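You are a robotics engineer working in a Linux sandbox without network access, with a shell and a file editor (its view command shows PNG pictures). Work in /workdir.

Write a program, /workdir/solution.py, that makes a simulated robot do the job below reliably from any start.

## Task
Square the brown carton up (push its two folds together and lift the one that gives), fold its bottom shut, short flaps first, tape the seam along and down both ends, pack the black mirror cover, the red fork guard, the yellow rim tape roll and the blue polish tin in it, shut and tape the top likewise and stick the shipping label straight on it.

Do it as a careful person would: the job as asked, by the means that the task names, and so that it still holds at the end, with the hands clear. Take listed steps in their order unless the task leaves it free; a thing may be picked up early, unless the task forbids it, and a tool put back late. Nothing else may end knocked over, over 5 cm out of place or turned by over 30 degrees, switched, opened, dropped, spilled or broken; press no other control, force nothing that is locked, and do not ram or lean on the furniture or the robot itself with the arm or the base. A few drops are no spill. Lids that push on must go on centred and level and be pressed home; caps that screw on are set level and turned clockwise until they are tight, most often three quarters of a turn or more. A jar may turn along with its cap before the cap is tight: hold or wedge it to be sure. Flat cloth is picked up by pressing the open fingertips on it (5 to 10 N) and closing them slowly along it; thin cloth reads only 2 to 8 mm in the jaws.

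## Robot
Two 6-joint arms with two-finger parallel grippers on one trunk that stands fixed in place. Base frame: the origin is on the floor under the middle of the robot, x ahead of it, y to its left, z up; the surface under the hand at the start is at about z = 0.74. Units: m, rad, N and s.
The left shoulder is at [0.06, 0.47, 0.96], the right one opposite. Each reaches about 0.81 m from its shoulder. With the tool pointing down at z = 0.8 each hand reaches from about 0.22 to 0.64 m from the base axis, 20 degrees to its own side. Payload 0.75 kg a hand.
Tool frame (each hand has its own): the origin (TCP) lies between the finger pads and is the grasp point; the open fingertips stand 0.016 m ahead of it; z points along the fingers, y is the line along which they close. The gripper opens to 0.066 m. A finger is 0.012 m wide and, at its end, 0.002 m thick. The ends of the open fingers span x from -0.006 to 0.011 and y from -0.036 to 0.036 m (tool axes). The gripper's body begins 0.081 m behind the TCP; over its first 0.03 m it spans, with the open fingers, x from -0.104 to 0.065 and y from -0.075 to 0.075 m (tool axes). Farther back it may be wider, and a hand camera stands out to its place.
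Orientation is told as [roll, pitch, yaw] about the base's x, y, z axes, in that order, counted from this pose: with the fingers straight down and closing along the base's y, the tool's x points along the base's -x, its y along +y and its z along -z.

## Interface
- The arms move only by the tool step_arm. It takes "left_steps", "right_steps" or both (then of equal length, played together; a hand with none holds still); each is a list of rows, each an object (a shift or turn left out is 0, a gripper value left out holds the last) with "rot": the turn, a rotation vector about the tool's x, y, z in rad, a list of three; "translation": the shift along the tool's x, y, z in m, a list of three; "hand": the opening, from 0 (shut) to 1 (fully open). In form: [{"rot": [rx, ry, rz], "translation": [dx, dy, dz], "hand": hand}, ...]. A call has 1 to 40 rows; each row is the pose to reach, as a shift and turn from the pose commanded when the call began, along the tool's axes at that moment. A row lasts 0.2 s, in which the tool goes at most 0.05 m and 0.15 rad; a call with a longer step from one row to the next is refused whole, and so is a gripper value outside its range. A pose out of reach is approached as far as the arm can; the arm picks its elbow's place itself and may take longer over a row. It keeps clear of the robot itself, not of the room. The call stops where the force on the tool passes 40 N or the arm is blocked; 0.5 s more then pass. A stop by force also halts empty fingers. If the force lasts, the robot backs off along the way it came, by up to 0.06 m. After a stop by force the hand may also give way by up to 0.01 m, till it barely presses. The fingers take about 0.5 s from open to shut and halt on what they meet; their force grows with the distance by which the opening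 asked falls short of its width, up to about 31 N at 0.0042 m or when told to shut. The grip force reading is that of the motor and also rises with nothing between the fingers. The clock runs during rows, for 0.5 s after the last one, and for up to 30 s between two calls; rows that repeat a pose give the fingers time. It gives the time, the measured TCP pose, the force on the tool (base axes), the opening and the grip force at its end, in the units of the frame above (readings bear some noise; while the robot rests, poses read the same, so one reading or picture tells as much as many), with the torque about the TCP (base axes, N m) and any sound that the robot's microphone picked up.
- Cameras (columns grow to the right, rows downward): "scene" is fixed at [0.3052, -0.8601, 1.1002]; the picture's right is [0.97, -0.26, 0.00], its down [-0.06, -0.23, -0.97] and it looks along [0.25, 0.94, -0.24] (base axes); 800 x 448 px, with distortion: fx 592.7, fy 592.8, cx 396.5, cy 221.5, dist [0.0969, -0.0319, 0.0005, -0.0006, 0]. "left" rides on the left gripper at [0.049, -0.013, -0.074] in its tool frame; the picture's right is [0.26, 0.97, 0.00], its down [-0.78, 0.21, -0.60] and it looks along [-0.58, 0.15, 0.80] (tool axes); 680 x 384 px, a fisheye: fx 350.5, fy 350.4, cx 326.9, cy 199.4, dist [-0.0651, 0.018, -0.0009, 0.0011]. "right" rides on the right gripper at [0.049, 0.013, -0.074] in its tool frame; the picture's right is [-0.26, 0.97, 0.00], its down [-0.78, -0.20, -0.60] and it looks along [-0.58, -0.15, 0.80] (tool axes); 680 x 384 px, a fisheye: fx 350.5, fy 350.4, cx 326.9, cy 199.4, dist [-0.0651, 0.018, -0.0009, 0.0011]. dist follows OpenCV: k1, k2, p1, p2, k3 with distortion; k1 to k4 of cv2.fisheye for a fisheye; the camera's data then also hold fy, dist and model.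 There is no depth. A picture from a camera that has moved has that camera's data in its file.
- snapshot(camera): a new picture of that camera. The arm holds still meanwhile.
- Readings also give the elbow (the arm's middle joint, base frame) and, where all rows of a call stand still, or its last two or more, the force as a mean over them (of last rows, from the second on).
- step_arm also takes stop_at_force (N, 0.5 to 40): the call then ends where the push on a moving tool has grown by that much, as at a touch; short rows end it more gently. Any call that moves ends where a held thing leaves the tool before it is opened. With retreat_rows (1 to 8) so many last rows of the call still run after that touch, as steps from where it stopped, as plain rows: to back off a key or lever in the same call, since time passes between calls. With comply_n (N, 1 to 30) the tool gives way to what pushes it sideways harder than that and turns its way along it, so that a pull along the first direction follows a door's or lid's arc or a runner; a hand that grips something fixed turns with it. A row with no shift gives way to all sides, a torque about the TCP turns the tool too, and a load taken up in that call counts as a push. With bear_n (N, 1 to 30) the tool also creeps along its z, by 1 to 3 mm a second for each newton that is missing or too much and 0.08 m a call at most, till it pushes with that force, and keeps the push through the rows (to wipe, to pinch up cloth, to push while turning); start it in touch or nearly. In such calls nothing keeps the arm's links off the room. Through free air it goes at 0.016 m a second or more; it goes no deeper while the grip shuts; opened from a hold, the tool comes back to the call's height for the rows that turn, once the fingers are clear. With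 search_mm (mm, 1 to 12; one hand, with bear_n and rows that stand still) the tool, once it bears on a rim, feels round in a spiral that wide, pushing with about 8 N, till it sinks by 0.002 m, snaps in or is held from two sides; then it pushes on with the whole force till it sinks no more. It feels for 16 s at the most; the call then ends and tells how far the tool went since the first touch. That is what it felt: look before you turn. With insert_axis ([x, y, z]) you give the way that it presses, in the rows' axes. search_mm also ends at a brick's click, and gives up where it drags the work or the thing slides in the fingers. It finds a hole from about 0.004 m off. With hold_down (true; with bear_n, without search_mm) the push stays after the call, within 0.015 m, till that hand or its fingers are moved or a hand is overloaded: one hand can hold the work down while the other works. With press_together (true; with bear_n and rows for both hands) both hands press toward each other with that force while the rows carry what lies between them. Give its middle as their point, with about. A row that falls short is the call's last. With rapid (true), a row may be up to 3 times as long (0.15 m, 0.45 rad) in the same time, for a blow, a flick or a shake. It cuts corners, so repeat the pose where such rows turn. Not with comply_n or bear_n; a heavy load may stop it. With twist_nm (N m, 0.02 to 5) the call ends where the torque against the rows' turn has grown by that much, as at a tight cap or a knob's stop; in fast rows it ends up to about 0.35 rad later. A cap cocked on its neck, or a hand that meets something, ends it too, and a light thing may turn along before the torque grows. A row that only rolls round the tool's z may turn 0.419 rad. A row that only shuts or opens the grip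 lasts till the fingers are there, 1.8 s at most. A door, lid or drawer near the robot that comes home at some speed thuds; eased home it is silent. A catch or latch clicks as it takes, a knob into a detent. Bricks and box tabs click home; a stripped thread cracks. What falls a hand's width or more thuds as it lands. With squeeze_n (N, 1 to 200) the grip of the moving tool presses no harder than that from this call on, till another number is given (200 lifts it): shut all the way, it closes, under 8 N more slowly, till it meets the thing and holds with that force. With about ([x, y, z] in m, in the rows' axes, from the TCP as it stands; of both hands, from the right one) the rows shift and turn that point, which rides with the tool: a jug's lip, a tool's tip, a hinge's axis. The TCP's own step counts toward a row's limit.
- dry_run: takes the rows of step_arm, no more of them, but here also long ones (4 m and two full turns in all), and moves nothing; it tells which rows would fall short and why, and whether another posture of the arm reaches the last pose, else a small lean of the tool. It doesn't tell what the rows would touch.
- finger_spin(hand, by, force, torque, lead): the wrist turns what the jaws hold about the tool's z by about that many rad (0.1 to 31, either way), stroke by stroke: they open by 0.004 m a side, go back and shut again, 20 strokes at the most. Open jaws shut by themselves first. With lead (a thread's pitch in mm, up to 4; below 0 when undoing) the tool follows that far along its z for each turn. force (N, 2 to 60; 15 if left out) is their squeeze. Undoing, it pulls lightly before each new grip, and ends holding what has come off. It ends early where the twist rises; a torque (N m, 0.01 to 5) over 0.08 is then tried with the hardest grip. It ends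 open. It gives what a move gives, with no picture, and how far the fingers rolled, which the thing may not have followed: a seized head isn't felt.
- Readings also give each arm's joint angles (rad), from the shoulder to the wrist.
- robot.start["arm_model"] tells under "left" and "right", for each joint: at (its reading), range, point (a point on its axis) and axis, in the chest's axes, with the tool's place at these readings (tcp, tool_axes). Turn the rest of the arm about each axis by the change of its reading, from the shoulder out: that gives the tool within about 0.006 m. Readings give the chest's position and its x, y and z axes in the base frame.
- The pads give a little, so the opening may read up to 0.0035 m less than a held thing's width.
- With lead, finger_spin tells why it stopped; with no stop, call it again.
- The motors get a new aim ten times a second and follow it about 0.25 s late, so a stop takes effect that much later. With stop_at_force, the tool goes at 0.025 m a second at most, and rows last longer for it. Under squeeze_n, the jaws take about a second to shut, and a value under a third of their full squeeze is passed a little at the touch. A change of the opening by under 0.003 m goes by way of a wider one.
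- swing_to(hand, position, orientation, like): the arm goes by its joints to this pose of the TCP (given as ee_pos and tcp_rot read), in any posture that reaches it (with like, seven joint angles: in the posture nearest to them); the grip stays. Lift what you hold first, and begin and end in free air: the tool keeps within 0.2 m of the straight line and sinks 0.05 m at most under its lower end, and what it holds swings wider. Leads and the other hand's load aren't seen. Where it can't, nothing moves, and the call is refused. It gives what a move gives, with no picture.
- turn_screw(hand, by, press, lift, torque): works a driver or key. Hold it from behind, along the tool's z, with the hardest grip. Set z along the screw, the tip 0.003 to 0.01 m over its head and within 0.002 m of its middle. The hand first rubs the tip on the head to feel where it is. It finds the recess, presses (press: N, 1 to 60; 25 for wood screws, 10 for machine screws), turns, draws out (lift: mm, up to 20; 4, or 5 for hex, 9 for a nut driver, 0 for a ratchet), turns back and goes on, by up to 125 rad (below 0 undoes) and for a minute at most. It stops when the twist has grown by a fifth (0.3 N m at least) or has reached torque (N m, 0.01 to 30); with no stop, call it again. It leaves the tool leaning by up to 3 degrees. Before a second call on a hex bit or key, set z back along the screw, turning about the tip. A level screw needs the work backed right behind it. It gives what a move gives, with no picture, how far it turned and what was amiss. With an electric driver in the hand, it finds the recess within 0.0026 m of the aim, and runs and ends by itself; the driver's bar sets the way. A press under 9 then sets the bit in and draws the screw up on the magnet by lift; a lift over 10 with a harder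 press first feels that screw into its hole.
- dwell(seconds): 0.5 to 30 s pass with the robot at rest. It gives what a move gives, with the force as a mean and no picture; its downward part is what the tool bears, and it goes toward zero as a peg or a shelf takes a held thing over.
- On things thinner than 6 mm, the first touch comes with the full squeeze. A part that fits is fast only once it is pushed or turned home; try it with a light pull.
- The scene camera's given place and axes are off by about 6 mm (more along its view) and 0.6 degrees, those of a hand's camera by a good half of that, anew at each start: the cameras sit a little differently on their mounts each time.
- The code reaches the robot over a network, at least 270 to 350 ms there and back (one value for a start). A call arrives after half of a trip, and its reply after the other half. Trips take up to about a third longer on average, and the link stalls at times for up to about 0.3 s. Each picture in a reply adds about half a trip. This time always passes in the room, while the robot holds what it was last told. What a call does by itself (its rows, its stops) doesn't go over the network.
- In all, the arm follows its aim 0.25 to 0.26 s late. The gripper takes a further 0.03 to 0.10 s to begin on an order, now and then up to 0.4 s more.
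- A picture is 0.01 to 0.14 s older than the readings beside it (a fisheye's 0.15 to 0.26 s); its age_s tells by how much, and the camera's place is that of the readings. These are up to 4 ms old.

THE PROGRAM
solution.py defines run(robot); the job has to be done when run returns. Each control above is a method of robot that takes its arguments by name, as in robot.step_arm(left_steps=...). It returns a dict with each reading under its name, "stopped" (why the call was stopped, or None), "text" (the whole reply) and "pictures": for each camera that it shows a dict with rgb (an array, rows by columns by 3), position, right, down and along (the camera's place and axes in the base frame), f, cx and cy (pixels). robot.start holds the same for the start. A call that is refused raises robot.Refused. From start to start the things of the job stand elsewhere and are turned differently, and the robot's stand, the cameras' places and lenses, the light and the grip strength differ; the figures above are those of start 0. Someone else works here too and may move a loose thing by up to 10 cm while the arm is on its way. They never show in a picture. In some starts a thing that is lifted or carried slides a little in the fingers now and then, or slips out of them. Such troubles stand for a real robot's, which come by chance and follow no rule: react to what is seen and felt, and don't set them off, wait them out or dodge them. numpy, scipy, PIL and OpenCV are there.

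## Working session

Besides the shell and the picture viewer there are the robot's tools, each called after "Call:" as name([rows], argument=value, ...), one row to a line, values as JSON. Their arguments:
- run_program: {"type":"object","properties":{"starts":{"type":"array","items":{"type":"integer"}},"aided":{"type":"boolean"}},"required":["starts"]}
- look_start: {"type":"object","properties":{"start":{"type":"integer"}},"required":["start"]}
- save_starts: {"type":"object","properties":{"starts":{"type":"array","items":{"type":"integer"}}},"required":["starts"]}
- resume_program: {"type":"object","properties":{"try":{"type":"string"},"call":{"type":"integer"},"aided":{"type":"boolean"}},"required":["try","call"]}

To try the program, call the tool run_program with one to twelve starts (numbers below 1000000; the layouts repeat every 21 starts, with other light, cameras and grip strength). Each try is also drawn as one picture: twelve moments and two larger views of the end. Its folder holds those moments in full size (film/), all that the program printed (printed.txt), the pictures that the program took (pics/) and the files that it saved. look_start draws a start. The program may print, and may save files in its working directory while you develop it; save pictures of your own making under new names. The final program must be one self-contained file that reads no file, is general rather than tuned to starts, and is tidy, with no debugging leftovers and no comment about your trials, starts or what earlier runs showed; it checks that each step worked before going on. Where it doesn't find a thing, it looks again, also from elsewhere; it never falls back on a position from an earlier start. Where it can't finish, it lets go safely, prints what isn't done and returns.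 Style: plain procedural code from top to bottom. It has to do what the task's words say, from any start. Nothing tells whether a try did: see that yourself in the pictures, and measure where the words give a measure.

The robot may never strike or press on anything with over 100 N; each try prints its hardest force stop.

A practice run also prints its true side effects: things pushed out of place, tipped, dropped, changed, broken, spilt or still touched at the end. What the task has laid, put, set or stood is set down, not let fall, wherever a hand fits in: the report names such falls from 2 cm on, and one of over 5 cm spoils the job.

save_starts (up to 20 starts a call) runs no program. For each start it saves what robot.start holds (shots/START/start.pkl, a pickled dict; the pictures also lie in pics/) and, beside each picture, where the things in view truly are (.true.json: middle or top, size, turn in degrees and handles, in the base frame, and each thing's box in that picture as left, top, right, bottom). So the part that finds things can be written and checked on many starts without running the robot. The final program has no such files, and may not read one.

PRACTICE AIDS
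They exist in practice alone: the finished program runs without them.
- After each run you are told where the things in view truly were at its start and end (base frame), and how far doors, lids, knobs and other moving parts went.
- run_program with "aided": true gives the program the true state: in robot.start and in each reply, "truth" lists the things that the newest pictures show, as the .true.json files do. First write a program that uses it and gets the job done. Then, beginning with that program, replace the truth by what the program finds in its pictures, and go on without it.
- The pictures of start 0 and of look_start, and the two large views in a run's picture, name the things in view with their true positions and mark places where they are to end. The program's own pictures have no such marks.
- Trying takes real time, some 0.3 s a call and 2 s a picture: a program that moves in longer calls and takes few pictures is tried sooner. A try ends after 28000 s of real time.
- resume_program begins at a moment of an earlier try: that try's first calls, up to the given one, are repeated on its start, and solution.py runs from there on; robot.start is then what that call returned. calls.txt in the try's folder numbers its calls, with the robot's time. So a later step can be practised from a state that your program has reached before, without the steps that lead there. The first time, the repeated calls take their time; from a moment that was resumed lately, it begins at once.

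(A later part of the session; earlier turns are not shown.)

```bash
cd /workdir; cat src/e_tape.py src/f_pack.py src/g_run.py
```

```text
# ---------------------------------------------------------------- taping

def gun_grasp(gun, slope, lift=0.0, load=0.0, along=-0.036, roll=0.0):
    """The right hand on the handle of the gun as it lies on the table, but turned by gun.twist and rolled about the handle."""
    point = gun.at + turn(Z, gun.angle) @ vec(along, GUN_HANDLE[1], lift - 0.006)
    return point, turn(Z, gun.angle + gun.twist) @ turn(X, roll) @ inward(-X, slope) @ ROLLED, load * Z


def twisted(gun, *stages):
    """The gun with the least twist that keeps the wrist off its ends through these stages of gun_grasp."""
    options = [SimpleNamespace(**{**vars(gun), "twist": twist}) for twist in (0, -4, -8, -12, 4, 8, 12)]
    return max(options, key=lambda option: min(0.035, *map(joint_room, joint_path("right", [gun_grasp(option, *stage) for stage in stages], None))))


def unwinding(pose):
    """Poses that roll the right hand from `pose` to the side where it tapes, the way round that its last joint allows."""
    q = inverse("right", pose[:2])
    return [(*forward("right", np.r_[q[:5], angle]), pose[2]) for angle in np.linspace(q[5], -2.4, 2 + int(abs(q[5] + 2.4)))]


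def gun_frame(box, along, height, lean, side=0.0, cant=0.0):
    """The gun's roller and axes over the seam: so far from the far end and above the flaps, its handle leaning ahead."""
    nose = -leaning(Z, box.d, lean)
    roller = box.at + (along - LONG - CARD) * box.d + (height + CARD / 2) * Z + side * box.n
    return roller, np.column_stack([nose, np.cross(-box.n, nose), -box.n]) @ turn(Y, cant)


def gun_pose(held, frame, push=0 * Z):
    """The hand's pose that puts the gun into a frame with its roller pushing; `held` is the hand's pose in the gun's frame."""
    roller, axes = frame
    tcp, weight = roller + axes @ (held[0] - GUN_ROLLER), GUN_WEIGHT * Z
    return tcp, axes @ held[1], np.r_[push + weight, np.cross(roller - tcp, push) + np.cross(axes @ (0.03 * X - held[0]), weight)]


def settled_grip():
    """The hand's pose in the gun's frame, once the gun has swung in the fingers till its handle rests on the hand."""
    return vec(-0.0515, -0.0175, -0.0205), inward(-X, 42.5) @ ROLLED


def take_gun(box):
    """Find the gun and lift it. Where it lies is its home, unless this hand has lost it there."""
    for _ in range(5):
        gun = seek("right", "tape gun", spot_gun, [(0.38, -0.27), (0.3, -0.36), (0.48, -0.36), (0.3, -0.14), (0.5, -0.14), (0.38, 0.1)], 0.3)
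        if not state.gun_out and not (state.gun_home and np.linalg.norm(gun.at - state.gun_home.at) < 0.03):
            state.gun_home = gun
        gun = twisted(gun, (80, 0.09), (80,), (80, 0.2))
        raising = unwinding(gun_grasp(gun, 80, 0.2, GUN_WEIGHT))
        later = [gun_pose(settled_grip(), gun_frame(box, *stage)) for stage in ((-0.04, 0.09, 0, -0.08), (0, -0.05, 0), (0.24, -0.01, 58))]
        travel("right", gun_grasp(gun, 80, 0.09), gun_grasp(gun, 80), *raising, *later)
        move("right", gun_grasp(gun, 80, 0.07), grip=1, rest=1)
        if not still_there(see("right"), gun.handle):
            continue
        move("right", gun_grasp(gun, 80), pace=0.012)
        state.gun_out = True
        set_grip("right", 0, squeeze_n=12)
        if holds("right") and move("right", gun_grasp(gun, 80, 0.04, 2), gun_grasp(gun, 80, 0.15, GUN_WEIGHT), pace=0.012, rest=2):
            set_grip("right", 0, squeeze_n=200)
            if holds("right") and move("right", *raising):
                return
        if holds("right"):
            return_gun()
        set_grip("right", 1, squeeze_n=200)
    raise Trouble("the tape gun could not be picked up")


def return_gun(tip_over=False):
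    """Lay the gun down at its home; one that has fallen the wrong way up is tipped over by a quarter turn."""
    gun = twisted(state.gun_home, (70, 0.22), (70, 0.11), (72, 0))
    went = move("right", *unwinding(gun_grasp(gun, 70, 0.22, GUN_WEIGHT, -0.04))[::-1], gun_grasp(gun, 70, 0.11, GUN_WEIGHT, -0.04))
    if holds("right"):
        set_grip("right", 0, squeeze_n=14)
        move("right", gun_grasp(gun, 72, 0.04, 2, -0.04), pace=0.01)
        stages = [(0.05, 2, -0.04, 35), (0.036, 2, -0.04, 70)] if tip_over else [(0, 0, -0.04)]
        move("right", *[gun_grasp(gun, 72, *stage) for stage in stages], pace=0.01, rest=1)
    state.gun_out = tip_over or not went
    set_grip("right", 1, squeeze_n=200)
    back = shifted(aim("right"), -0.06 * aim("right")[1][:, 2])
    move("right", back, gun_grasp(gun, 72, 0.17, 0, -0.04))


def sight_gun(held):
    """The hand's pose in the gun's frame as the left camera sees it, or None; it should be about `held`."""
    tcp, R = where("right")

    def moved(x):
        axes = R @ held[1].T
        return tcp + axes @ (GUN_ROLLER - held[0] + vec(x[0], 0, x[1])), axes @ turn(Y, x[2])

    def shape(x):
        roller, axes = moved(x)
        roll, nose = drum(GUN_ROLL, 0.053, 0.024), drum(GUN_ROLLER, 0.0125, 0.024)
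        return [roller + (solid - GUN_ROLLER) @ axes.T for solid in (roll, np.vstack([nose, drum(GUN_ROLL - 0.04 * Y, 0.012, 0.024)]))]

    view = see("left")
    for shift in (0, 0.025, -0.025):
        x = fit_shape([view], shape, [0, shift, np.degrees(-shift / 0.19)], [0.04, 0.05, 12], is_tape)
        if x is not None:
            roller, axes = moved(x)
            return GUN_ROLLER + axes.T @ (tcp - roller), axes.T @ R
    return None


def straddle_pose(box, lift, push=0.0, along=0.06, yaw=0.0):
    """The open left hand on both long flaps, astride the seam near the near end."""
    return *placed(CAMERA_EDGE, inward(level(box.angle + yaw), 50), box.at + along * box.d + (lift + CARD / 2) * Z), -push * Z


def steady_pose(box, lift, push=0.0, side=0.055):
    """The open left hand on the left flap, clear of the gun's way."""
    return *placed(CAMERA_EDGE, inward(box.n, 35), box.at + side * box.n + (lift + CARD / 2) * Z), -push * Z


def lay_tape(box):
    """Roll one strip up the far end, along the seam and down the near end, and cut it, while the left hand holds the carton."""
    def roll(*stages, pace=0.01):
        poses = [gun_pose(held, gun_frame(box, *stage), push) for push, *stage in stages]
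        return move("right", *poses, pace=pace, rest=2) and holds("right")

    held, free, d, end = settled_grip(), 0 * Z, box.d, 2 * (LONG + CARD)
    travel("left", straddle_pose(box, 0.11), straddle_pose(box, 0), steady_pose(box, 0))
    move("left", straddle_pose(box, 0.06), grip=1)
    move("left", straddle_pose(box, 0, 3), straddle_pose(box, 0, 16), pace=0.012)
    over = (-0.035, 0.035, 6)
    laid = roll((free, -0.04, 0.09, 0, -0.08), (free, *over), pace=0.03)
    for _ in range(2):
        seen = laid and sight_gun(held)
        held, laid = seen or held, bool(seen)
        laid = laid and roll((free, *over))
    laid = (laid and roll((free, -0.03, -0.046, 0), pace=0.02)
            and roll((5 * d, 0.005, -0.042, 0), (5 * d, 0.005, 0, 2), (free, 0.008, 0.004, 4), (free, 0.008, 0.022, 6), (free, 0.018, 0.02, 6))
            and roll((d - 5 * Z, 0.02, 0.013, 6), (-5 * Z, 0.08, 0.013, 8)))
    move("left", straddle_pose(box, 0), straddle_pose(box, 0.03, 0, 0.08), pace=0.01)
    if laid:
        move("left", shifted(straddle_pose(box, 0.04, 0, 0.06, -45), 0.09 * box.n), steady_pose(box, 0.03, 0, 0.07))
        move("left", steady_pose(box, 0), steady_pose(box, 0, 18), pace=0.012)
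        laid = (roll((-5 * Z, 0.15, 0.013, 40), (-5 * Z, end - 0.03, 0.013, 58, 0.003), (-5 * Z, end - 0.003, 0.013, 58, 0.003))
                and roll((-Z, end + 0.028, 0.014, 58, 0.005), (free, end + 0.028, -0.008, 58, 0.007, CANT))
                and roll((-4.5 * d, end + 0.008, -0.008, 58, 0.007, CANT), (-4.5 * d, end + 0.008, -0.041, 58, 0.005, CANT))
                and roll((-4.5 * d, end + 0.008, -0.041, 36, 0.005, CANT))
                and roll((free, end + 0.035, -0.041, 36, 0.005, CANT), (free, end + 0.035, 0.05, 36)))
        move("left", steady_pose(box, 0), steady_pose(box, 0.1, 0, 0.12))
    if not laid:
        move("right", (*shifted(aim("right"), 0.09 * Z), GUN_WEIGHT * Z * holds("right")), pace=0.015)
    move("right", (*shifted(aim("right"), -0.2 * box.n + 0.04 * Z), GUN_WEIGHT * Z * holds("right")))


def shows_tape(view, middles, across):
    """Whether a strip through these points is more orange than the card beside it, nearly all the way."""
    pixels = np.array([project(view, middles + v * across) for v in (-0.05, -0.012, -0.006, 0.006, 0.012, 0.05)])
    tone = sample(view.tone, pixels, -9.0)
    orange = np.where(tone[..., 2] > HIDDEN, tone[..., 0] - tone[..., 1], np.inf)
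    strip, card = np.median(orange[1:-1], 0), np.minimum(orange[0], orange[-1])
    seen = np.isfinite(strip + card)
    return seen.mean() > 0.5 and (strip > card + 0.15)[seen].mean() > 0.85


def is_taped(box):
    """Look whether tape runs along the seam and down both ends."""
    if box.flaps[2:].min() < 70:
        return False
    for hand, s, azimuth in (("left", 1, -65), ("right", -1, 135)):
        end = box.at + s * box.d * (LONG + CARD)
        view, = look_at(end - s * 0.02 * box.d, {hand: azimuth}, 52, 0.24)
        if not (shows_tape(view, np.linspace(end - 0.008 * Z, end - 0.03 * Z, 12), box.n)
                and shows_tape(view, np.linspace(end - s * 0.008 * box.d, box.at, 30) + CARD / 2 * Z, box.n)):
            return False
    return True


def tape_seam(box):
    """Tape the folded flaps shut and put the gun back."""
    for _ in range(4):
        take_gun(box)
        lay_tape(box)
        if holds("right"):
            return_gun()
        box = refind(box, [90, 90, 80, 80])
        if is_taped(box):
            break
    else:
        raise Trouble("the tape does not lie along the seam and down both ends")
    if state.gun_out:
        take_gun(box)
        return_gun()
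    return box


# ---------------------------------------------------------------- packing

def clearance(pose, points):
    """How far the hand stays from some points."""
    local = (points - pose[0]) @ pose[1]
    return min(np.linalg.norm(np.maximum(np.maximum(low - local, local - high), 0), axis=1).min() for low, high in HAND_BLOCKS)


def plan_grasp(box, thing, offset, ways, placing):
    """The poses that take a thing off the table: the grasp, drawn back along the fingers, and high above."""
    solids = standing_shape(numbers(box), box.at[2])
    points = np.concatenate([np.linspace(a, b, 12) for solid in solids for a, b in combinations(solid, 2)])
    plans = []
    for lean, x in product((20, 30, 40), ways):
        grasp = vec(*(thing.at - offset * x)[:2], TABLE + 0.022), inward(x, 90 - lean)
        back = shifted(grasp, -0.08 * grasp[1][:, 2])
        poses = [grasp, back, (vec(*back[0][:2], 0.96), back[1])]
        clear = min(clearance(between(a, b, t), points) for a, b in zip(poses, poses[1:]) for t in (0, 0.3, 0.6))
        plans.append((min(clear, 0.02) * 5 + min(room("left", poses + placing)[0], 0.15) - 0.002 * lean + 0.001 * (x @ box.n), poses))
    return max(plans, key=lambda plan: plan[0])[1]


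def pack_one(box, name, test, size, offset, along, roll, height):
    """Take one thing off the table and set it down in the carton, `along` from its middle toward the near end."""
    R = turn(box.n, roll) @ inward(box.n, 70)
    inside = vec(*box.at[:2], height) + along * box.d - 0.025 * box.n
    above = inside - 0.25 * along * box.d
    placing = [(vec(*above[:2], 0.96), R), (above + 0.01 * Z, R), (inside, R)]
    places = [(0.34, 0.34), (0.5, 0.44), (0.56, 0.25), (0.36, 0.52), (0.62, 0.08), (0.66, 0.42), (0.3, 0.2), (0.42, 0.22), (0.55, 0.56)]
    for _ in range(5):
        thing = seek("left", name, lambda view: spot(view, test, TABLE + size[2] / 2, *size[:2], on_table), places, 0.185 + 0.65 * size[0])
        ways = [thing.along, -thing.along] if offset else [level(a) for a in range(0, 360, 20)]
        grasp, back, high = plan_grasp(box, thing, offset, ways, placing)
        travel("left", high, back, grasp, back, high, *placing)
        move("left", back, grip=1, rest=1)
        if not still_there(see("left"), thing):
            continue
        move("left", grasp, pace=0.01, rest=1)
        set_grip("left", 0, squeeze_n=15)
        if (holds("left") and move("left", back, pace=0.015) and move("left", high, placing[0]) and holds("left")
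                and move("left", *placing[1:], pace=0.015, rest=1) and holds("left") and lag("left") < 0.01):
            set_grip("left", min(1.0, (width("left") + 0.012) / OPENING), squeeze_n=200)
            move("left", shifted(placing[1], 0.01 * Z), placing[0], pace=0.02)
            return
        if holds("left"):
            move("left", (vec(*aim("left")[0][:2], 0.96), aim("left")[1]), high, back, grasp, pace=0.02)
        set_grip("left", 1, squeeze_n=200)
    raise Trouble(f"the {name} could not be put in")


def pack(box):
    """Put the long things across the carton's ends, the roll between them and the tin on the roll."""
    park("right")
    pack_one(box, "mirror cover", is_black, (0.102, 0.049, 0.03), 0.012, 0.042, 12, 0.779)
    pack_one(box, "fork guard", is_red, (0.13, 0.042, 0.025), 0.024, -0.06, -25, 0.778)
    pack_one(box, "rim tape roll", is_yellow, (0.056, 0.056, 0.02), 0.0, -0.01, 0, 0.776)
    pack_one(box, "polish tin", is_blue, (0.056, 0.056, 0.028), 0.0, -0.01, 0, 0.792)
    return refind(box)


# ---------------------------------------------------------------- the label

def tab_pose(point, along, slope):
    """The right fingertips at a point, pointing along the label and closing from above and below."""
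    return placed(TIP, tool_axes(leaning(along, -Z, slope), np.cross(Z, along)), point)


def spot_label(view):
    return spot(view, is_white, 0.815, 0.114, 0.076)


def take_label(laying):
    """Pinch the end of the label that stands out of its feeder and lift it off."""
    for _ in range(3):
        label = seek("right", "label", spot_label, [(0.58, -0.22), (0.68, -0.24), (0.56, -0.34), (0.56, -0.1), (0.45, -0.25)], 0.26)
        along = label.along * np.sign(label.along[0])
        front, inside, high = (tab_pose(label.at + (u - 0.057) * along + z * Z, along, 40) for u, z in ((-0.015, 0.003), (0.012, 0.003), (0, 0.14)))
        travel("right", shifted(front, 0.07 * Z), front, inside, high, laying)
        move("right", shifted(front, 0.05 * Z), grip=0.5, rest=1)
        if not share_of(is_white, see("right"), label, 0.7) > 0.5:
            continue
        move("right", front, inside, pace=0.008, rest=1)
        set_grip("right", 0)
        return move("right", shifted(inside, 0.04 * Z), high, pace=0.008)
    raise Trouble("the label could not be taken")


def held_label(x, pose):
    """Corners of the label in the hand; x holds how far it stands out, its shift to the side, its turn and how it droops."""
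    tip, side, along = pose[0] + pose[1] @ TIP, pose[1][:, 0], pose[1][:, 2]
    along, side = leaning(along, side, x[2]), leaning(side, -along, x[2])
    down = np.cross(along, side) * np.sign(np.cross(along, side) @ -Z)
    start = tip + x[1] * side
    return np.array([start + x[0] * t * leaning(along, down, x[3] * t ** 0.5) + s * 0.038 * side for t in (0.15, 0.55, 1) for s in (1, -1)])


def dab_pose(box, point, lift, push=0.0):
    """The left fingertips on the label, one beside the other along the seam."""
    return *placed(CAMERA_EDGE, inward(box.n, 65), point + lift * Z), -push * Z


def stick_label(box):
    """Lay the label along the right long flap, its far end first, and press it on all over."""
    middle, along = box.at - 0.036 * box.n + CARD / 2 * Z, -box.d
    hover = tab_pose(middle - 0.025 * along + 0.105 * Z, along, 32)
    park("left")
    for _ in range(3):
        take_label(hover)
        move("right", hover, rest=1)
        views = look_at(middle + 0.02 * along + 0.06 * Z, {"left": box.angle + 130}, 50, 0.24)
        x = fit_shape(views, lambda x: [held_label(x, where("right"))], [0.107, 0, 0, 13], [0.015, 0.025, 12, 4], is_white)
        if x is not None:
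            break
        set_grip("right", 1)
    else:
        raise Trouble("the label does not stay in the fingers")

    def laying(height, back=0.0):
        reach = np.sqrt((x[0] - 0.001) ** 2 - min(height, 0.072) ** 2) + back
        point = middle + (0.057 - reach) * along - x[1] * np.cross(Z, along) + height * Z
        return placed(TIP, tab_pose(point, along, 32)[1] @ turn(Y, -x[2]), point)

    far = middle + 0.035 * along
    travel("left", dab_pose(box, far + 0.09 * box.n, 0.08), dab_pose(box, far, 0))
    move("right", *[laying(height) for height in (0.09, 0.075, 0.06, 0.045, 0.025, 0.012)], pace=0.008, rest=1)
    move("left", dab_pose(box, far, 0.03), grip=0)
    move("left", dab_pose(box, far, 0), dab_pose(box, far, 0, 5), pace=0.012, rest=1)
    set_grip("right", 0.15)
    move("right", laying(0.016, 0.015), laying(0.032, 0.035), pace=0.006)
    move("right", tab_pose(middle - 0.09 * along - 0.03 * box.n + 0.11 * Z, along, 55))
    move("left", dab_pose(box, far, 0), dab_pose(box, far, 0.02), pace=0.012)
    move("left", dab_pose(box, far + 0.12 * box.n, 0.06))
    park("right")
    move("left", dab_pose(box, middle, 0.02), grip=0.4)
    spots = [middle + u * along + v * box.n for v in (0, -0.026, 0.026) for u in (0.029, 0, -0.029)]
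    move("left", *[dab_pose(box, at, *stage) for at in spots for stage in ((0.015,), (0, 1), (0, 7), (0, 7), (0,), (0.015,))], pace=0.012)
    view, = look_at(middle, {"left": -70}, 70, 0.26)
    label = spot(view, is_white, middle[2], 0.114, 0.076)
    if not label or np.linalg.norm(label.at - middle) > 0.03 or abs(label.along @ box.n) > 0.1:
        raise Trouble("the label does not lie straight on the carton")


# ---------------------------------------------------------------- the job

def choose_places(place):
    """Where to stand the carton up, and where to fold, tape and pack it, clear of the other things."""
    free = free_table(place)
    bent = np.array([a * LONG * X + b * SHORT * level(130) for a, b in ((1, 1), (1, -1), (-1, -1), (-1, 1))]) @ turn(Z, -slant(130)).T
    square = np.array([vec(a * LONG, b * SHORT, 0) for a, b in ((1, 1), (1, -1), (-1, -1), (-1, 1))])
    stand = roomiest(free, list(product((0.36, 0.35, 0.37), (0.02, 0, -0.02, 0.04, 0.06), (90, 80, 100))), bent, 0.025)
    site = roomiest(free, list(product((0.362, 0.355, 0.37), (-0.02, -0.03, -0.01, 0), (158, 155))), square, 0.05)
    return np.array(stand), np.array(site)


def let_go():
    """Lay the gun down if it is still held, and take the hands clear."""
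    if state.gun_out and holds("right") and width("right") < 0.03:
        return_gun()
    for hand in SIDE:
        set_grip(hand, 1, squeeze_n=200)
    for hand in sorted(SIDE, key=lambda hand: -where(hand)[0][2]):
        try:
            park(hand)
        except Trouble as trouble:
            print(f"A hand is not parked: {trouble}.")


def run(robot):
    begin(robot)
    state.gun_home, state.gun_out = None, False
    left_to_do = ["squaring up", "folding the bottom", "taping the bottom", "packing", "folding the top", "taping the top", "labelling"]
    try:
        place = calibrate()
        stand, site = choose_places(place)
        box = square_up(place, stand)
        left_to_do.pop(0)
        box = fold_flaps(splay(turn_to(box, site), site), site)
        left_to_do.pop(0)
        box = tape_seam(box)
        left_to_do.pop(0)
        box = pack(splay(turn_to(turn_over(box, site), site), site))
        left_to_do.pop(0)
        box = fold_flaps(box, site)
        left_to_do.pop(0)
        box = tape_seam(box)
        left_to_do.pop(0)
        stick_label(box)
    except (Trouble, robot.Refused) as trouble:
        print(f"Stopped: {trouble}. Not done: {', '.join(left_to_do)}.")
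    let_go()
```

```bash
cd /workdir; cat src/z_dev.py trace.py; cat sm; cat fl
```

```text
# ================= DEV ONLY
import builtins, pickle, time
np.set_printoptions(precision=3, suppress=True, linewidth=170)
LOG = open('log.txt', 'w') if __name__ != 'dev' else None
def log(*a):
    builtins.print(*a, file=LOG, flush=True)
DEV = SimpleNamespace(n=0, verbose=True, pics=[], servo=[])
class Spy:
    def __init__(self, robot): self.r = robot; self.start = robot.start; self.Refused = robot.Refused
    def __getattr__(self, name):
        def call(**kw):
            r = getattr(self.r, name)(**kw); DEV.n += 1; DEV.last = r
            keep={k:v for k,v in vars(state).items() if k not in ('robot','reply') and not k.startswith('view')}
            pickle.dump(keep,open('state_%d.pkl'%(BASE+DEV.n),'wb'))
            extra = [l for l in r['text'].split('\n') if not l.startswith(('t:', 'left_', 'right_', 'chest', 'left joints', 'right joints', 'taken', 'stops so far'))]
            if getattr(DEV,'quiet',0): extra=[l for l in extra if not l.startswith('heard')]
            if extra and name != 'snapshot': log('   !! #%d' % (BASE+DEV.n), extra)
            return r
        return call
def truth(r=None):
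    return {t['name'].replace('brown carton ', ''): t for t in (r or DEV.last).get('truth', [])}
def show(tag='', what=('wall', 'flap', 'carton', 'gun'), hands='lr'):
    out = []
    for n, t in sorted(truth().items()):
        if not any(w in n for w in what) or "leaflet" in n: continue
        if 'now' in t: out.append('%s %d' % (''.join(w[0] for w in n.split()).upper(), t['now']))
        else: out.append('%s %s y%d t%s' % (n.split()[-1], t.get('centre', t.get('top')), t['yaw'], t.get('tilt')))
    hs = []
    for h in SIDE:
        if h[0] in hands: hs.append('%s e%s F%s w%.0f' % (h[0].upper(), ((where(h)[0] - aim(h)[0]) * 1000).round(0).astype(int), np.round(state.reply[h + '_ft_force']).astype(int), width(h) * 1000))
    log('#%d %s' % (BASE+DEV.n, tag), ' '.join(hs), '|', ', '.join(out))
def snap(c='scene'):
    return state.robot.snapshot(camera=c)
def set_cal(cal):
    for h in SIDE:
        a = state.arm[h]; a.offset, a.mount = np.radians(cal[h][:6]), np.array(cal[h][6:]) / 1000; a.target = a.target + a.offset
def get_cal():
    return {h: np.r_[np.degrees(state.arm[h].offset), state.arm[h].mount * 1000].round(2).tolist() for h in SIDE}

_play=play
def play(c,g,o):
    r=_play(c,g,o)
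    if r:
        for h in c:
            a=state.arm[h]; DEV.servo.append((h,read_joints(h),inverse(h,a.command,a.target),a.way.copy(),np.r_[state.reply[h+'_ft_force'],state.reply[h+'_moment']]))
        pickle.dump(DEV.servo,open('servo.pkl','wb'))
    return r
_look=look
def look(hand):
    v=_look(hand); DEV.pics.append(dict(n=DEV.n,hand=hand,pose=v.pose,joints=v.joints,lens={k:x for k,x in v.lens.items()},truth=DEV.last.get('truth',[]),white=state.white[hand],hands={h:where(h) for h in SIDE},widths={h:width(h) for h in SIDE}))
    pickle.dump(DEV.pics[-1],open('view%03d.pkl'%DEV.n,'wb'))
    return v
def load_view(f):
    d=pickle.load(open(f,'rb')); v=SimpleNamespace(**d)
    v.rgb = cv2.GaussianBlur(v.lens["rgb"].astype(np.float32), (0, 0), 0.8)
    logs = np.log(cv2.GaussianBlur(v.rgb, (0, 0), 0.9) + 4)
    v.tone = (np.dstack([logs[..., 0] - logs[..., 1], logs[..., 2] - logs[..., 1], logs[..., 1]])-v.white).astype(np.float32)
    v.T={t['name'].replace('brown carton ', ''): t for t in v.truth}
    return v
def cs(d): return np.cos(np.radians(d)),np.sin(np.radians(d))
def theta():
    T=truth()
    for n in ('right wall','left wall'):
        if n in T: return T[n]['now']
    return 180-T['back wall']['now'] if 'back wall' in T else -1
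def tips(opening):
    return np.array([[x,s*(0.033*opening+t),0.016] for x in(-0.001,0.0094) for s in(1,-1) for t in (0,0.002)])
def onfloor(point,R,p,opening):
    """point above p, lowest fingertip corner at p's height"""
    pose=placed(point,R,p); low=(tips(opening)@R.T)[:,2].min()+pose[0][2]
    return pose[0]+Z*(p[2]-low),R

SAVED=None; BASE=0
def resume(robot):
    begin(Spy(robot)); DEV.last=robot.start
    if SAVED: vars(state).update(pickle.loads(SAVED))
    else: set_cal(CAL[3][0])
def compliance(hand,q=None):
    q=state.arm[hand].target if q is None else q
    p=forward(hand,q)[0]; J=np.array([forward(hand,q+1e-5*e)[0]-p for e in np.eye(6)]).T/1e-5
    return J@np.diag(1/STIFFNESS)@J.T

# ================= DEV tracing
def _fmt(x):
    if isinstance(x,SimpleNamespace):
        if hasattr(x,'flaps'): return 'box(%s a%.1f sk%.1f fl%s)'%(x.at[:2].round(4),x.angle,x.skew,x.flaps.round().astype(int))
        if hasattr(x,'handle'): return 'gun(%s a%.1f)'%(x.at[:2].round(4),x.angle)
        if hasattr(x,'length'): return 'patch(%s h%.1f %.0fx%.0f)'%(x.at[:2].round(4),heading(x.along),x.length*1000,x.width*1000)
        return 'ns'
    if isinstance(x,tuple): return '('+', '.join(map(_fmt,x))+')'
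    if isinstance(x,np.ndarray): return str(x.round(4)).replace('\n','')
    if isinstance(x,float): return '%.3f'%x
    return str(x)[:80]
def _tr(words):
    out=[]
    for n,t in sorted(truth().items()):
        if not any(w in n for w in words) or 'leaflet' in n: continue
        if 'now' in t: out.append('%s %d'%(''.join(w[0] for w in n.split()).upper(),t['now']))
        else: out.append('%s %s y%.1f t%s'%(n.split()[-1],np.array(t.get('centre',t.get('top'))),t['yaw'],t.get('tilt')))
    return ', '.join(out)
DEV.depth=0
def trace(name,words=None,enter=False,snapshot=False):
    f=globals()[name]
    def g(*a,**k):
        if enter: log('  '*DEV.depth+'> #%d t%.0f %s'%(BASE+DEV.n,DEV.last.get('t',0),name), *[x for x in a if isinstance(x,str)])
        DEV.depth+=1
        try: r=f(*a,**k)
        finally: DEV.depth-=1
        if snapshot and getattr(DEV,'snaps',0): snap()
        log('  '*DEV.depth+'< #%d %s = %s'%(BASE+DEV.n,name,_fmt(r)), '| '+_tr(words) if words else '')
        return r
    globals()[name]=g
BOX=('wall','flap','carton')
for _n in ('square_up','turn_to','splay','fold_flaps','tape_seam','turn_over','pack','stick_label','lay_tape','take_gun','pack_one','let_go'): trace(_n,enter=True)
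for _n in ('calibrate','find_standing','find_lying','fit_lying'): trace(_n,BOX)
for _n in ('choose_places','stand_up','push_folds','overbend','fold_short_flaps','fold_long_flaps','is_taped','shows_tape','still_there','take_label','return_gun','fit_shape','agreement','give','fit_arms'): trace(_n)
trace('seek',('gun','cover','guard','roll','tin','label')); 
_sight_gun=sight_gun
def sight_gun(frame):
    r=_sight_gun(frame); t=truth().get('tape gun') or next((t for n,t in truth().items() if 'gun' in n),None)
    if r: log('      held',(r[0]*1000).round(1),'rot',np.degrees(rotvec(r[1]@settled_grip()[1].T)).round(1), t and {k:t[k] for k in t if k in ('centre','yaw','tilt','axes')})
    return r
_go=go
def go(ways,*a,**k):
    r=_go(ways,*a,**k)
    if not r or max(map(lag,ways))>0.008: log('  '*DEV.depth+'  ~ #%d'%(BASE+DEV.n),r,' '.join('%s e%s F%s'%(h[0].upper(),((where(h)[0]-aim(h)[0])*1000).round().astype(int),np.round(state.reply[h+'_ft_force']).astype(int)) for h in ways))
    return r
def roller_true():
    T=truth(); t=T.get('red tape gun'); b=T.get('brown carton')
    if b: DEV.carton=b
    b=getattr(DEV,'carton',None)
    if not t or not b or t['centre'][2]<0.8: return ''
    p,R=where('right'); c=np.array(t['centre']); v=unit(c-np.array(t['handles'][0]))
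    b0=R[:,1]*np.sign(R[:,1]@v); hub=unit(np.cross(v,b0)); a=turn(hub,-10.5)@v
    Rg=np.column_stack([a,np.cross(hub,a),hub]); at=R.T@a; r=c+Rg@GUN_ROLLER
    d=level(158+wrap(b['yaw']-158,180)); n=np.cross(d,Z); w=np.array(b['centre']); m=w-n*0.0768*np.sign((w-state.box.at)@n); m[2]=state.box.at[2]+CARD/2
    return 'roller d%.0f n%.0f z%.0f el%.1f tilt%.1f box%s/%.0f'%(((r-m)@d+0.1085)*1e3,(r-m)@n*1e3,(r-m)[2]*1e3,np.degrees(np.arctan2(at[0],at[2])),np.degrees(np.arcsin(hub[2])),m[:2].round(3),heading(d))
_move=move
def move(hand,*a,**k):
    r=_move(hand,*a,**k)
    if hand=='right' and state.box and holds("right") and width('right')<0.03 and roller_true(): log('      #%d'%(BASE+DEV.n),roller_true())
    return r
_both=both
def both(pose,*a,**k):
    r=_both(pose,*a,**k)
    if pose.__name__ in getattr(DEV,'watch',()): show('   '+pose.__name__+str([x for x in a[-1] if np.isscalar(x)]),('right wall','left wall','back wall','flap','carton'))
    return r
_choose=choose_places
def choose_places(place):
    state.site=_choose(place); return state.site
whole=run
#!/bin/bash
# summary of the runs with this prefix
for d in $(ls -d /workdir/runs/$1*); do echo "== $d $(grep -c . $d/calls.txt) calls"; grep -v "rip\|snap'" $d/log.txt | grep "!!\|False\|= None |" | sed 's/np.float64//g' | cut -c1-${2:-170} | head -${3:-14}; tail -3 $d/printed.txt; done
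#!/bin/bash
# ./fl RUN FROM TO [WIDTH]: filtered log lines between call numbers
python3 - "$@" <<'P'
import sys,re,glob
d=sorted(glob.glob('/workdir/runs/%s'%sys.argv[1]))[-1]; a,b=int(sys.argv[2]),int(sys.argv[3]); w=int(sys.argv[4]) if len(sys.argv)>4 else 170; n=0
for l in open(d+'/log.txt'):
    m=re.search(r'#(\d+)',l); n=int(m[1]) if m else n
    if a<=n<=b and not re.search(r"fit_shape|'heard: (rip(, )?)+'\]",l): print(re.sub(r'np.float64| +(?= )','',l.rstrip())[:w])
P
```

Call:
resume_program(try="064_start1", call=138, aided=true)

```text
start 1: the program crashed; ended at 345 s after 0 calls; force stops 0; side effects: none; picture: runs/065_start1/film.png
truly, at the start (base frame, m): black mirror cover middle [0.333, 0.345, 0.755], turned 83.0 degrees; brown carton inside top [0.409, 0.143, 0.818], turned -109.0 degrees; red fork guard middle [0.458, 0.377, 0.753], turned 172.0 degrees; yellow rim tape roll middle [0.692, 0.37, 0.75], turned -98.0 degrees; blue polish tin middle [0.594, 0.303, 0.754], turned 123.0 degrees; shipping label middle [0.673, -0.232, 0.815], turned -113.0 degrees; brown carton back bottom flap middle [0.319, 0.015, 0.751], turned to 0.0 degrees (shut 90.0, open 0.0); brown carton back wall middle [0.404, -0.013, 0.751], turned to 178.0 degrees (shut 90.0, open 0.0); brown carton right bottom flap middle [0.314, -0.015, 0.744], turned to -0.0 degrees (shut 90.0, open 0.0); brown carton right wall middle [0.394, -0.042, 0.744], turned to 2.0 degrees (shut 90.0, open 0.0); brown carton back top flap middle [0.488, -0.042, 0.751], turned to 0.0 degrees (shut 90.0, open 0.0); brown carton right top flap middle [0.475, -0.069, 0.744], turned to -0.0 degrees (shut 90.0, open 0.0); brown carton front bottom flap middle [0.367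, 0.157, 0.742], turned to 0.0 degrees (shut 90.0, open 0.0); brown carton left bottom flap middle [0.38, 0.184, 0.748], turned to 0.0 degrees (shut 90.0, open 0.0); brown carton left wall middle [0.461, 0.157, 0.748], turned to 2.0 degrees (shut 90.0, open 0.0); brown carton front top flap middle [0.536, 0.1, 0.742], turned to 0.0 degrees (shut 90.0, open 0.0)
truly, at the end (base frame, m): brown carton middle [0.408, 0.04, 0.866], turned 155.0 degrees; black mirror cover middle [0.333, 0.345, 0.755], turned 83.0 degrees; red fork guard middle [0.458, 0.377, 0.753], turned 172.0 degrees; yellow rim tape roll middle [0.692, 0.37, 0.75], turned -98.0 degrees; blue polish tin middle [0.594, 0.303, 0.754], turned 123.0 degrees; shipping label middle [0.673, -0.232, 0.815], turned -113.0 degrees; brown carton back bottom flap middle [0.35, -0.069, 0.94], turned to 53.2 degrees (shut 90.0, open 0.0); brown carton front bottom flap middle [0.395, 0.013, 0.94], turned to 53.3 degrees (shut 90.0, open 0.0); brown carton right bottom flap middle [0.31, 0.0, 0.914], turned to 88.7 degrees (shut 90.0, open 0.0); brown carton back wall middle [0.337, -0.096, 0.866], turned to 92.1 degrees (shut 90.0, open 0.0); brown carton right wall middle [0.276, 0.018, 0.866], turned to 87.9 degrees (shut 90.0, open 0.0); brown carton left bottom flap middle [0.435, -0.056, 0.914], turned to 89.0 degrees (shut 90.0, open 0.0); brown carton left wall middle [0.469, -0.074, 0.866], turned to 87.9 degrees (shut 90.0, open 0.0); brown carton back top flap middle [0.337, -0.096, 0.778], turned to 0.5 degrees (shut 90.0, open 0.0); brown carton right top flap middle [0.276, 0.018, 0.782], turned to -0.0 degrees (shut 90.0, open 0.0); brown carton front top flap middle [0.408, 0.04, 0.778], turned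 to 0.4 degrees (shut 90.0, open 0.0)
truly, parts that move: brown carton back bottom flap turns from 90 (shut) to 0 (open) degrees: 0 at the start, -68.1 to 90.3 on the way, 53.2 at the end; brown carton back wall turns from 90 (shut) to 0 (open) degrees: 178 at the start, 45.2 to 178 on the way, 92.1 at the end; brown carton right bottom flap turns from 90 (shut) to 0 (open) degrees: -0 at the start, -0 to 141.7 on the way, 88.7 at the end; brown carton right wall turns from 90 (shut) to 0 (open) degrees: 2 at the start, 2 to 134.8 on the way, 87.9 at the end; brown carton back top flap turns from 90 (shut) to 0 (open) degrees: 0 at the start, -0.4 to 0.5 on the way, 0.5 at the end; brown carton right top flap turns from 90 (shut) to 0 (open) degrees: -0 at the start, -0 to -0 on the way, -0 at the end; brown carton front bottom flap turns from 90 (shut) to 0 (open) degrees: 0 at the start, -68.1 to 90.3 on the way, 53.3 at the end; brown carton left bottom flap turns from 90 (shut) to 0 (open) degrees: 0 at the start, 0 to 146.8 on the way, 89 at the end
Traceback (most recent call last):
  File "solution.py", line 1804, in run
    gun=true_gun(); state.gun_home=state.gun_home or gun
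  File "solution.py", line 1798, in true_gun
    at=np.array(t['centre']) if t else state.gun_home.at
                                       ^^^^^^^^^^^^^^^^^
AttributeError: 'NoneType' object has no attribute 'at'
```

```bash
cd /workdir; sed -i 's/else state.gun_home.at/else vec(0.42,-0.28,0.77)/' exp.py; cp exp.py exp_right.py; ./mk 064_start1 138
```

```text
(no output)
```

Call:
resume_program(try="064_start1", call=138, aided=true)

```text
start 1: the program ran to its end; ended at 498 s after 80 calls; force stops 2, the hardest at 47 N; side effects: none; picture: runs/066_start1/film.png
truly, at the start (base frame, m): black mirror cover middle [0.333, 0.345, 0.755], turned 83.0 degrees; brown carton inside top [0.409, 0.143, 0.818], turned -109.0 degrees; red fork guard middle [0.458, 0.377, 0.753], turned 172.0 degrees; yellow rim tape roll middle [0.692, 0.37, 0.75], turned -98.0 degrees; blue polish tin middle [0.594, 0.303, 0.754], turned 123.0 degrees; shipping label middle [0.673, -0.232, 0.815], turned -113.0 degrees; brown carton back bottom flap middle [0.319, 0.015, 0.751], turned to 0.0 degrees (shut 90.0, open 0.0); brown carton back wall middle [0.404, -0.013, 0.751], turned to 178.0 degrees (shut 90.0, open 0.0); brown carton right bottom flap middle [0.314, -0.015, 0.744], turned to -0.0 degrees (shut 90.0, open 0.0); brown carton right wall middle [0.394, -0.042, 0.744], turned to 2.0 degrees (shut 90.0, open 0.0); brown carton back top flap middle [0.488, -0.042, 0.751], turned to 0.0 degrees (shut 90.0, open 0.0); brown carton right top flap middle [0.475, -0.069, 0.744], turned to -0.0 degrees (shut 90.0, open 0.0); brown carton front bottom flap middle [0.367, 0.157, 0.742], turned to 0.0 degrees (shut 90.0, open 0.0); brown carton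 left bottom flap middle [0.38, 0.184, 0.748], turned to 0.0 degrees (shut 90.0, open 0.0); brown carton left wall middle [0.461, 0.157, 0.748], turned to 2.0 degrees (shut 90.0, open 0.0); brown carton front top flap middle [0.536, 0.1, 0.742], turned to 0.0 degrees (shut 90.0, open 0.0)
truly, at the end (base frame, m): brown carton middle [0.408, 0.04, 0.866], turned 155.0 degrees; black mirror cover middle [0.333, 0.345, 0.755], turned 83.0 degrees; red fork guard middle [0.458, 0.377, 0.753], turned 172.0 degrees; yellow rim tape roll middle [0.692, 0.37, 0.75], turned -98.0 degrees; blue polish tin middle [0.594, 0.303, 0.754], turned 123.0 degrees; shipping label middle [0.673, -0.232, 0.815], turned -113.0 degrees; red tape gun middle [0.467, -0.361, 0.769], turned 12.0 degrees; brown carton front bottom flap middle [0.395, 0.013, 0.94], turned to 53.3 degrees (shut 90.0, open 0.0); brown carton right bottom flap middle [0.31, 0.0, 0.914], turned to 88.7 degrees (shut 90.0, open 0.0); brown carton right wall middle [0.276, 0.018, 0.866], turned to 87.9 degrees (shut 90.0, open 0.0); brown carton back bottom flap middle [0.35, -0.069, 0.94], turned to 53.2 degrees (shut 90.0, open 0.0); brown carton back wall middle [0.337, -0.096, 0.866], turned to 92.1 degrees (shut 90.0, open 0.0); brown carton left wall middle [0.469, -0.074, 0.866], turned to 87.9 degrees (shut 90.0, open 0.0); brown carton left bottom flap middle [0.435, -0.056, 0.914], turned to 89.0 degrees (shut 90.0, open 0.0); brown carton back top flap middle [0.337, -0.096, 0.778], turned to 0.5 degrees (shut 90.0, open 0.0); red tail lamp middle [0.441, -0.654, 0.76], turned -90.0 degrees
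truly, parts that move: brown carton back bottom flap turns from 90 (shut) to 0 (open) degrees: 0 at the start, 0 to 53.2 on the way, 53.2 at the end; brown carton back wall turns from 90 (shut) to 0 (open) degrees: 178 at the start, 92.1 to 178 on the way, 92.1 at the end; brown carton right bottom flap turns from 90 (shut) to 0 (open) degrees: -0 at the start, -0 to 88.7 on the way, 88.7 at the end; brown carton right wall turns from 90 (shut) to 0 (open) degrees: 2 at the start, 2 to 87.9 on the way, 87.9 at the end; brown carton back top flap turns from 90 (shut) to 0 (open) degrees: 0 at the start, 0 to 0.5 on the way, 0.5 at the end; brown carton right top flap turns from 90 (shut) to 0 (open) degrees: -0 at the start, -0 to -0 on the way, -0 at the end; brown carton front bottom flap turns from 90 (shut) to 0 (open) degrees: 0 at the start, 0 to 53.3 on the way, 53.3 at the end; brown carton left bottom flap turns from 90 (shut) to 0 (open) degrees: 0 at the start, 0 to 89 on the way, 89 at the end
```

```bash
cd /workdir; cut -c1-260 runs/066_start1/log.txt | head -70; ls runs/066_start1/pics; cat mont.py
```

```text
#144 {'name': 'red tape gun', 'centre': [0.431, -0.354, 0.769], 'size': [0.307, 0.125, 0.058], 'yaw': 13.0, 'tilt': 0, 'foot_top_z': [0.74, 0.798], 'handles': [[0.344, -0.392, 0.769]]}
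width 0.0232
      #149 roller d-207 n-257 z-114 el41.8 tilt51.0 box[ 0.376 -0.03 ]/155
      #151 roller d-213 n-329 z-64 el42.9 tilt50.9 box[ 0.376 -0.03 ]/155
      #153 roller d-218 n-251 z-121 el42.1 tilt61.7 box[ 0.376 -0.03 ]/155
      #155 roller d-227 n-241 z-152 el58.0 tilt75.8 box[ 0.376 -0.03 ]/155
   !! #156 ['right hand out of reach, approached as far as the arm can: row 3 (row 3: joint 6 at its end (1 is at the shoulder); short by 0.003 m and 0.087 rad)']
    ~ #156 False R e[0 0 0] F[ 4  3 -5]
      #156 roller d-225 n-239 z-152 el58.7 tilt75.9 box[ 0.376 -0.03 ]/155
    ~ #158 True R e[ 2 -2 10] F[ 0 -1 -2]
< #158 return_gun = None 
#164 {'name': 'red tape gun', 'centre': [0.432, -0.369, 0.769], 'size': [0.307, 0.125, 0.058], 'yaw': 12.0, 'tilt': 0, 'foot_top_z': [0.74, 0.798], 'handles': [[0.344, -0.406, 0.769]]}
width 0.0232
      #169 roller d-205 n-280 z-131 el37.4 tilt46.9 box[ 0.376 -0.03 ]/155
      #171 roller d-206 n-347 z-82 el38.1 tilt46.2 box[ 0.376 -0.03 ]/155
      #173 roller d-213 n-253 z-139 el37.8 tilt57.7 box[ 0.376 -0.03 ]/155
   !! #176 ['right hand out of reach, approached as far as the arm can: row 3 (row 3: joint 6 at its end (1 is at the shoulder); short by 0.003 m and 0.087 rad)']
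    ~ #176 False R e[0 0 0] F[ 4  2 -6]
    ~ #178 True R e[ 2 -1 11] F[ 0 -2 -3]
< #178 return_gun = None 
#184 {'name': 'red tape gun', 'centre': [0.428, -0.375, 0.769], 'size': [0.307, 0.125, 0.058], 'yaw': 13.0, 'tilt': 0, 'foot_top_z': [0.74, 0.798], 'handles': [[0.341, -0.413, 0.769]]}
   !! #187 ['stopped in row 6 (right hand): the force on the tool passed its limit at 47 N (the readings are from after the stop); the commanded pose is now the measured one']
  ~ #187 False R e[0 0 0] F[ 0  1 -1]
width 0.0
  ~ #189 True R e[3 1 8] F[ 0  1 -3]
  ~ #191 True R e[ 2  0 10] F[-2 -1 -2]
    ~ #193 True R e[ 4  2 10] F[1 0 2]
< #195 return_gun = None 
#201 {'name': 'red tape gun', 'centre': [0.447, -0.368, 0.769], 'size': [0.307, 0.125, 0.058], 'yaw': 13.0, 'tilt': 0, 'foot_top_z': [0.74, 0.798], 'handles': [[0.36, -0.405, 0.769]]}
   !! #204 ['stopped in row 6 (right hand): the force on the tool passed its limit at 45 N (the readings are from after the stop); the commanded pose is now the measured one']
  ~ #204 False R e[0 0 0] F[ 1  0 -2]
width 0.0
  ~ #206 True R e[ 4  1 11] F[-1  1 -4]
  ~ #208 True R e[ 3  0 11] F[ 0  1 -2]
    ~ #210 True R e[ 4  2 12] F[0 0 1]
< #212 return_gun = None 
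#218 {'name': 'red tape gun', 'centre': [0.467, -0.361, 0.769], 'size': [0.307, 0.125, 0.058], 'yaw': 12.0, 'tilt': 0, 'foot_top_z': [0.74, 0.798], 'handles': [[0.379, -0.398, 0.769]]}
171_right.json
171_right.png
174_right.json
174_right.png
177_right.json
177_right.png
186_scene.json
186_scene.png
195_right.json
195_right.png
199_right.json
199_right.png
207_scene.json
207_scene.png
216_right.json
216_right.png
219_right.json
219_right.png
228_scene.json
228_scene.png
234_right.json
234_right.png
237_right.json
237_right.png
246_scene.json
246_scene.png
252_right.json
252_right.png
255_right.json
255_right.png
import sys,cv2,numpy as np
def mont(files,out,cols=3,w=None,labels=None):
    ims=[cv2.imread(f) if isinstance(f,str) else f for f in files]
    if w: ims=[cv2.resize(i,(w,int(i.shape[0]*w/i.shape[1])),interpolation=cv2.INTER_AREA if w<i.shape[1] else cv2.INTER_CUBIC) for i in ims]
    H=max(i.shape[0] for i in ims);W=max(i.shape[1] for i in ims)
    rows=(len(ims)+cols-1)//cols
    M=np.zeros((rows*H,cols*W,3),np.uint8)
    for k,i in enumerate(ims):
        y,x=k//cols*H,k%cols*W
        M[y:y+i.shape[0],x:x+i.shape[1]]=i
        l=labels[k] if labels else (files[k].split('/')[-1][:-4] if isinstance(files[k],str) else str(k))
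        cv2.putText(M,str(l),(x+4,y+16),0,0.5,(0,255,255),1)
    cv2.imwrite(out,M)
if __name__=='__main__':
    mont(sys.argv[4:],sys.argv[1],int(sys.argv[2]),int(sys.argv[3]) or None)
```

```bash
cd /workdir; P=runs/066_start1/pics; python3 mont.py tmp/m.png 3 600 $P/174_right.png $P/186_scene.png $P/195_right.png $P/199_right.png $P/207_scene.png $P/216_right.png $P/219_right.png $P/237_right.png $P/255_right.png
```

```text
(no output)
```

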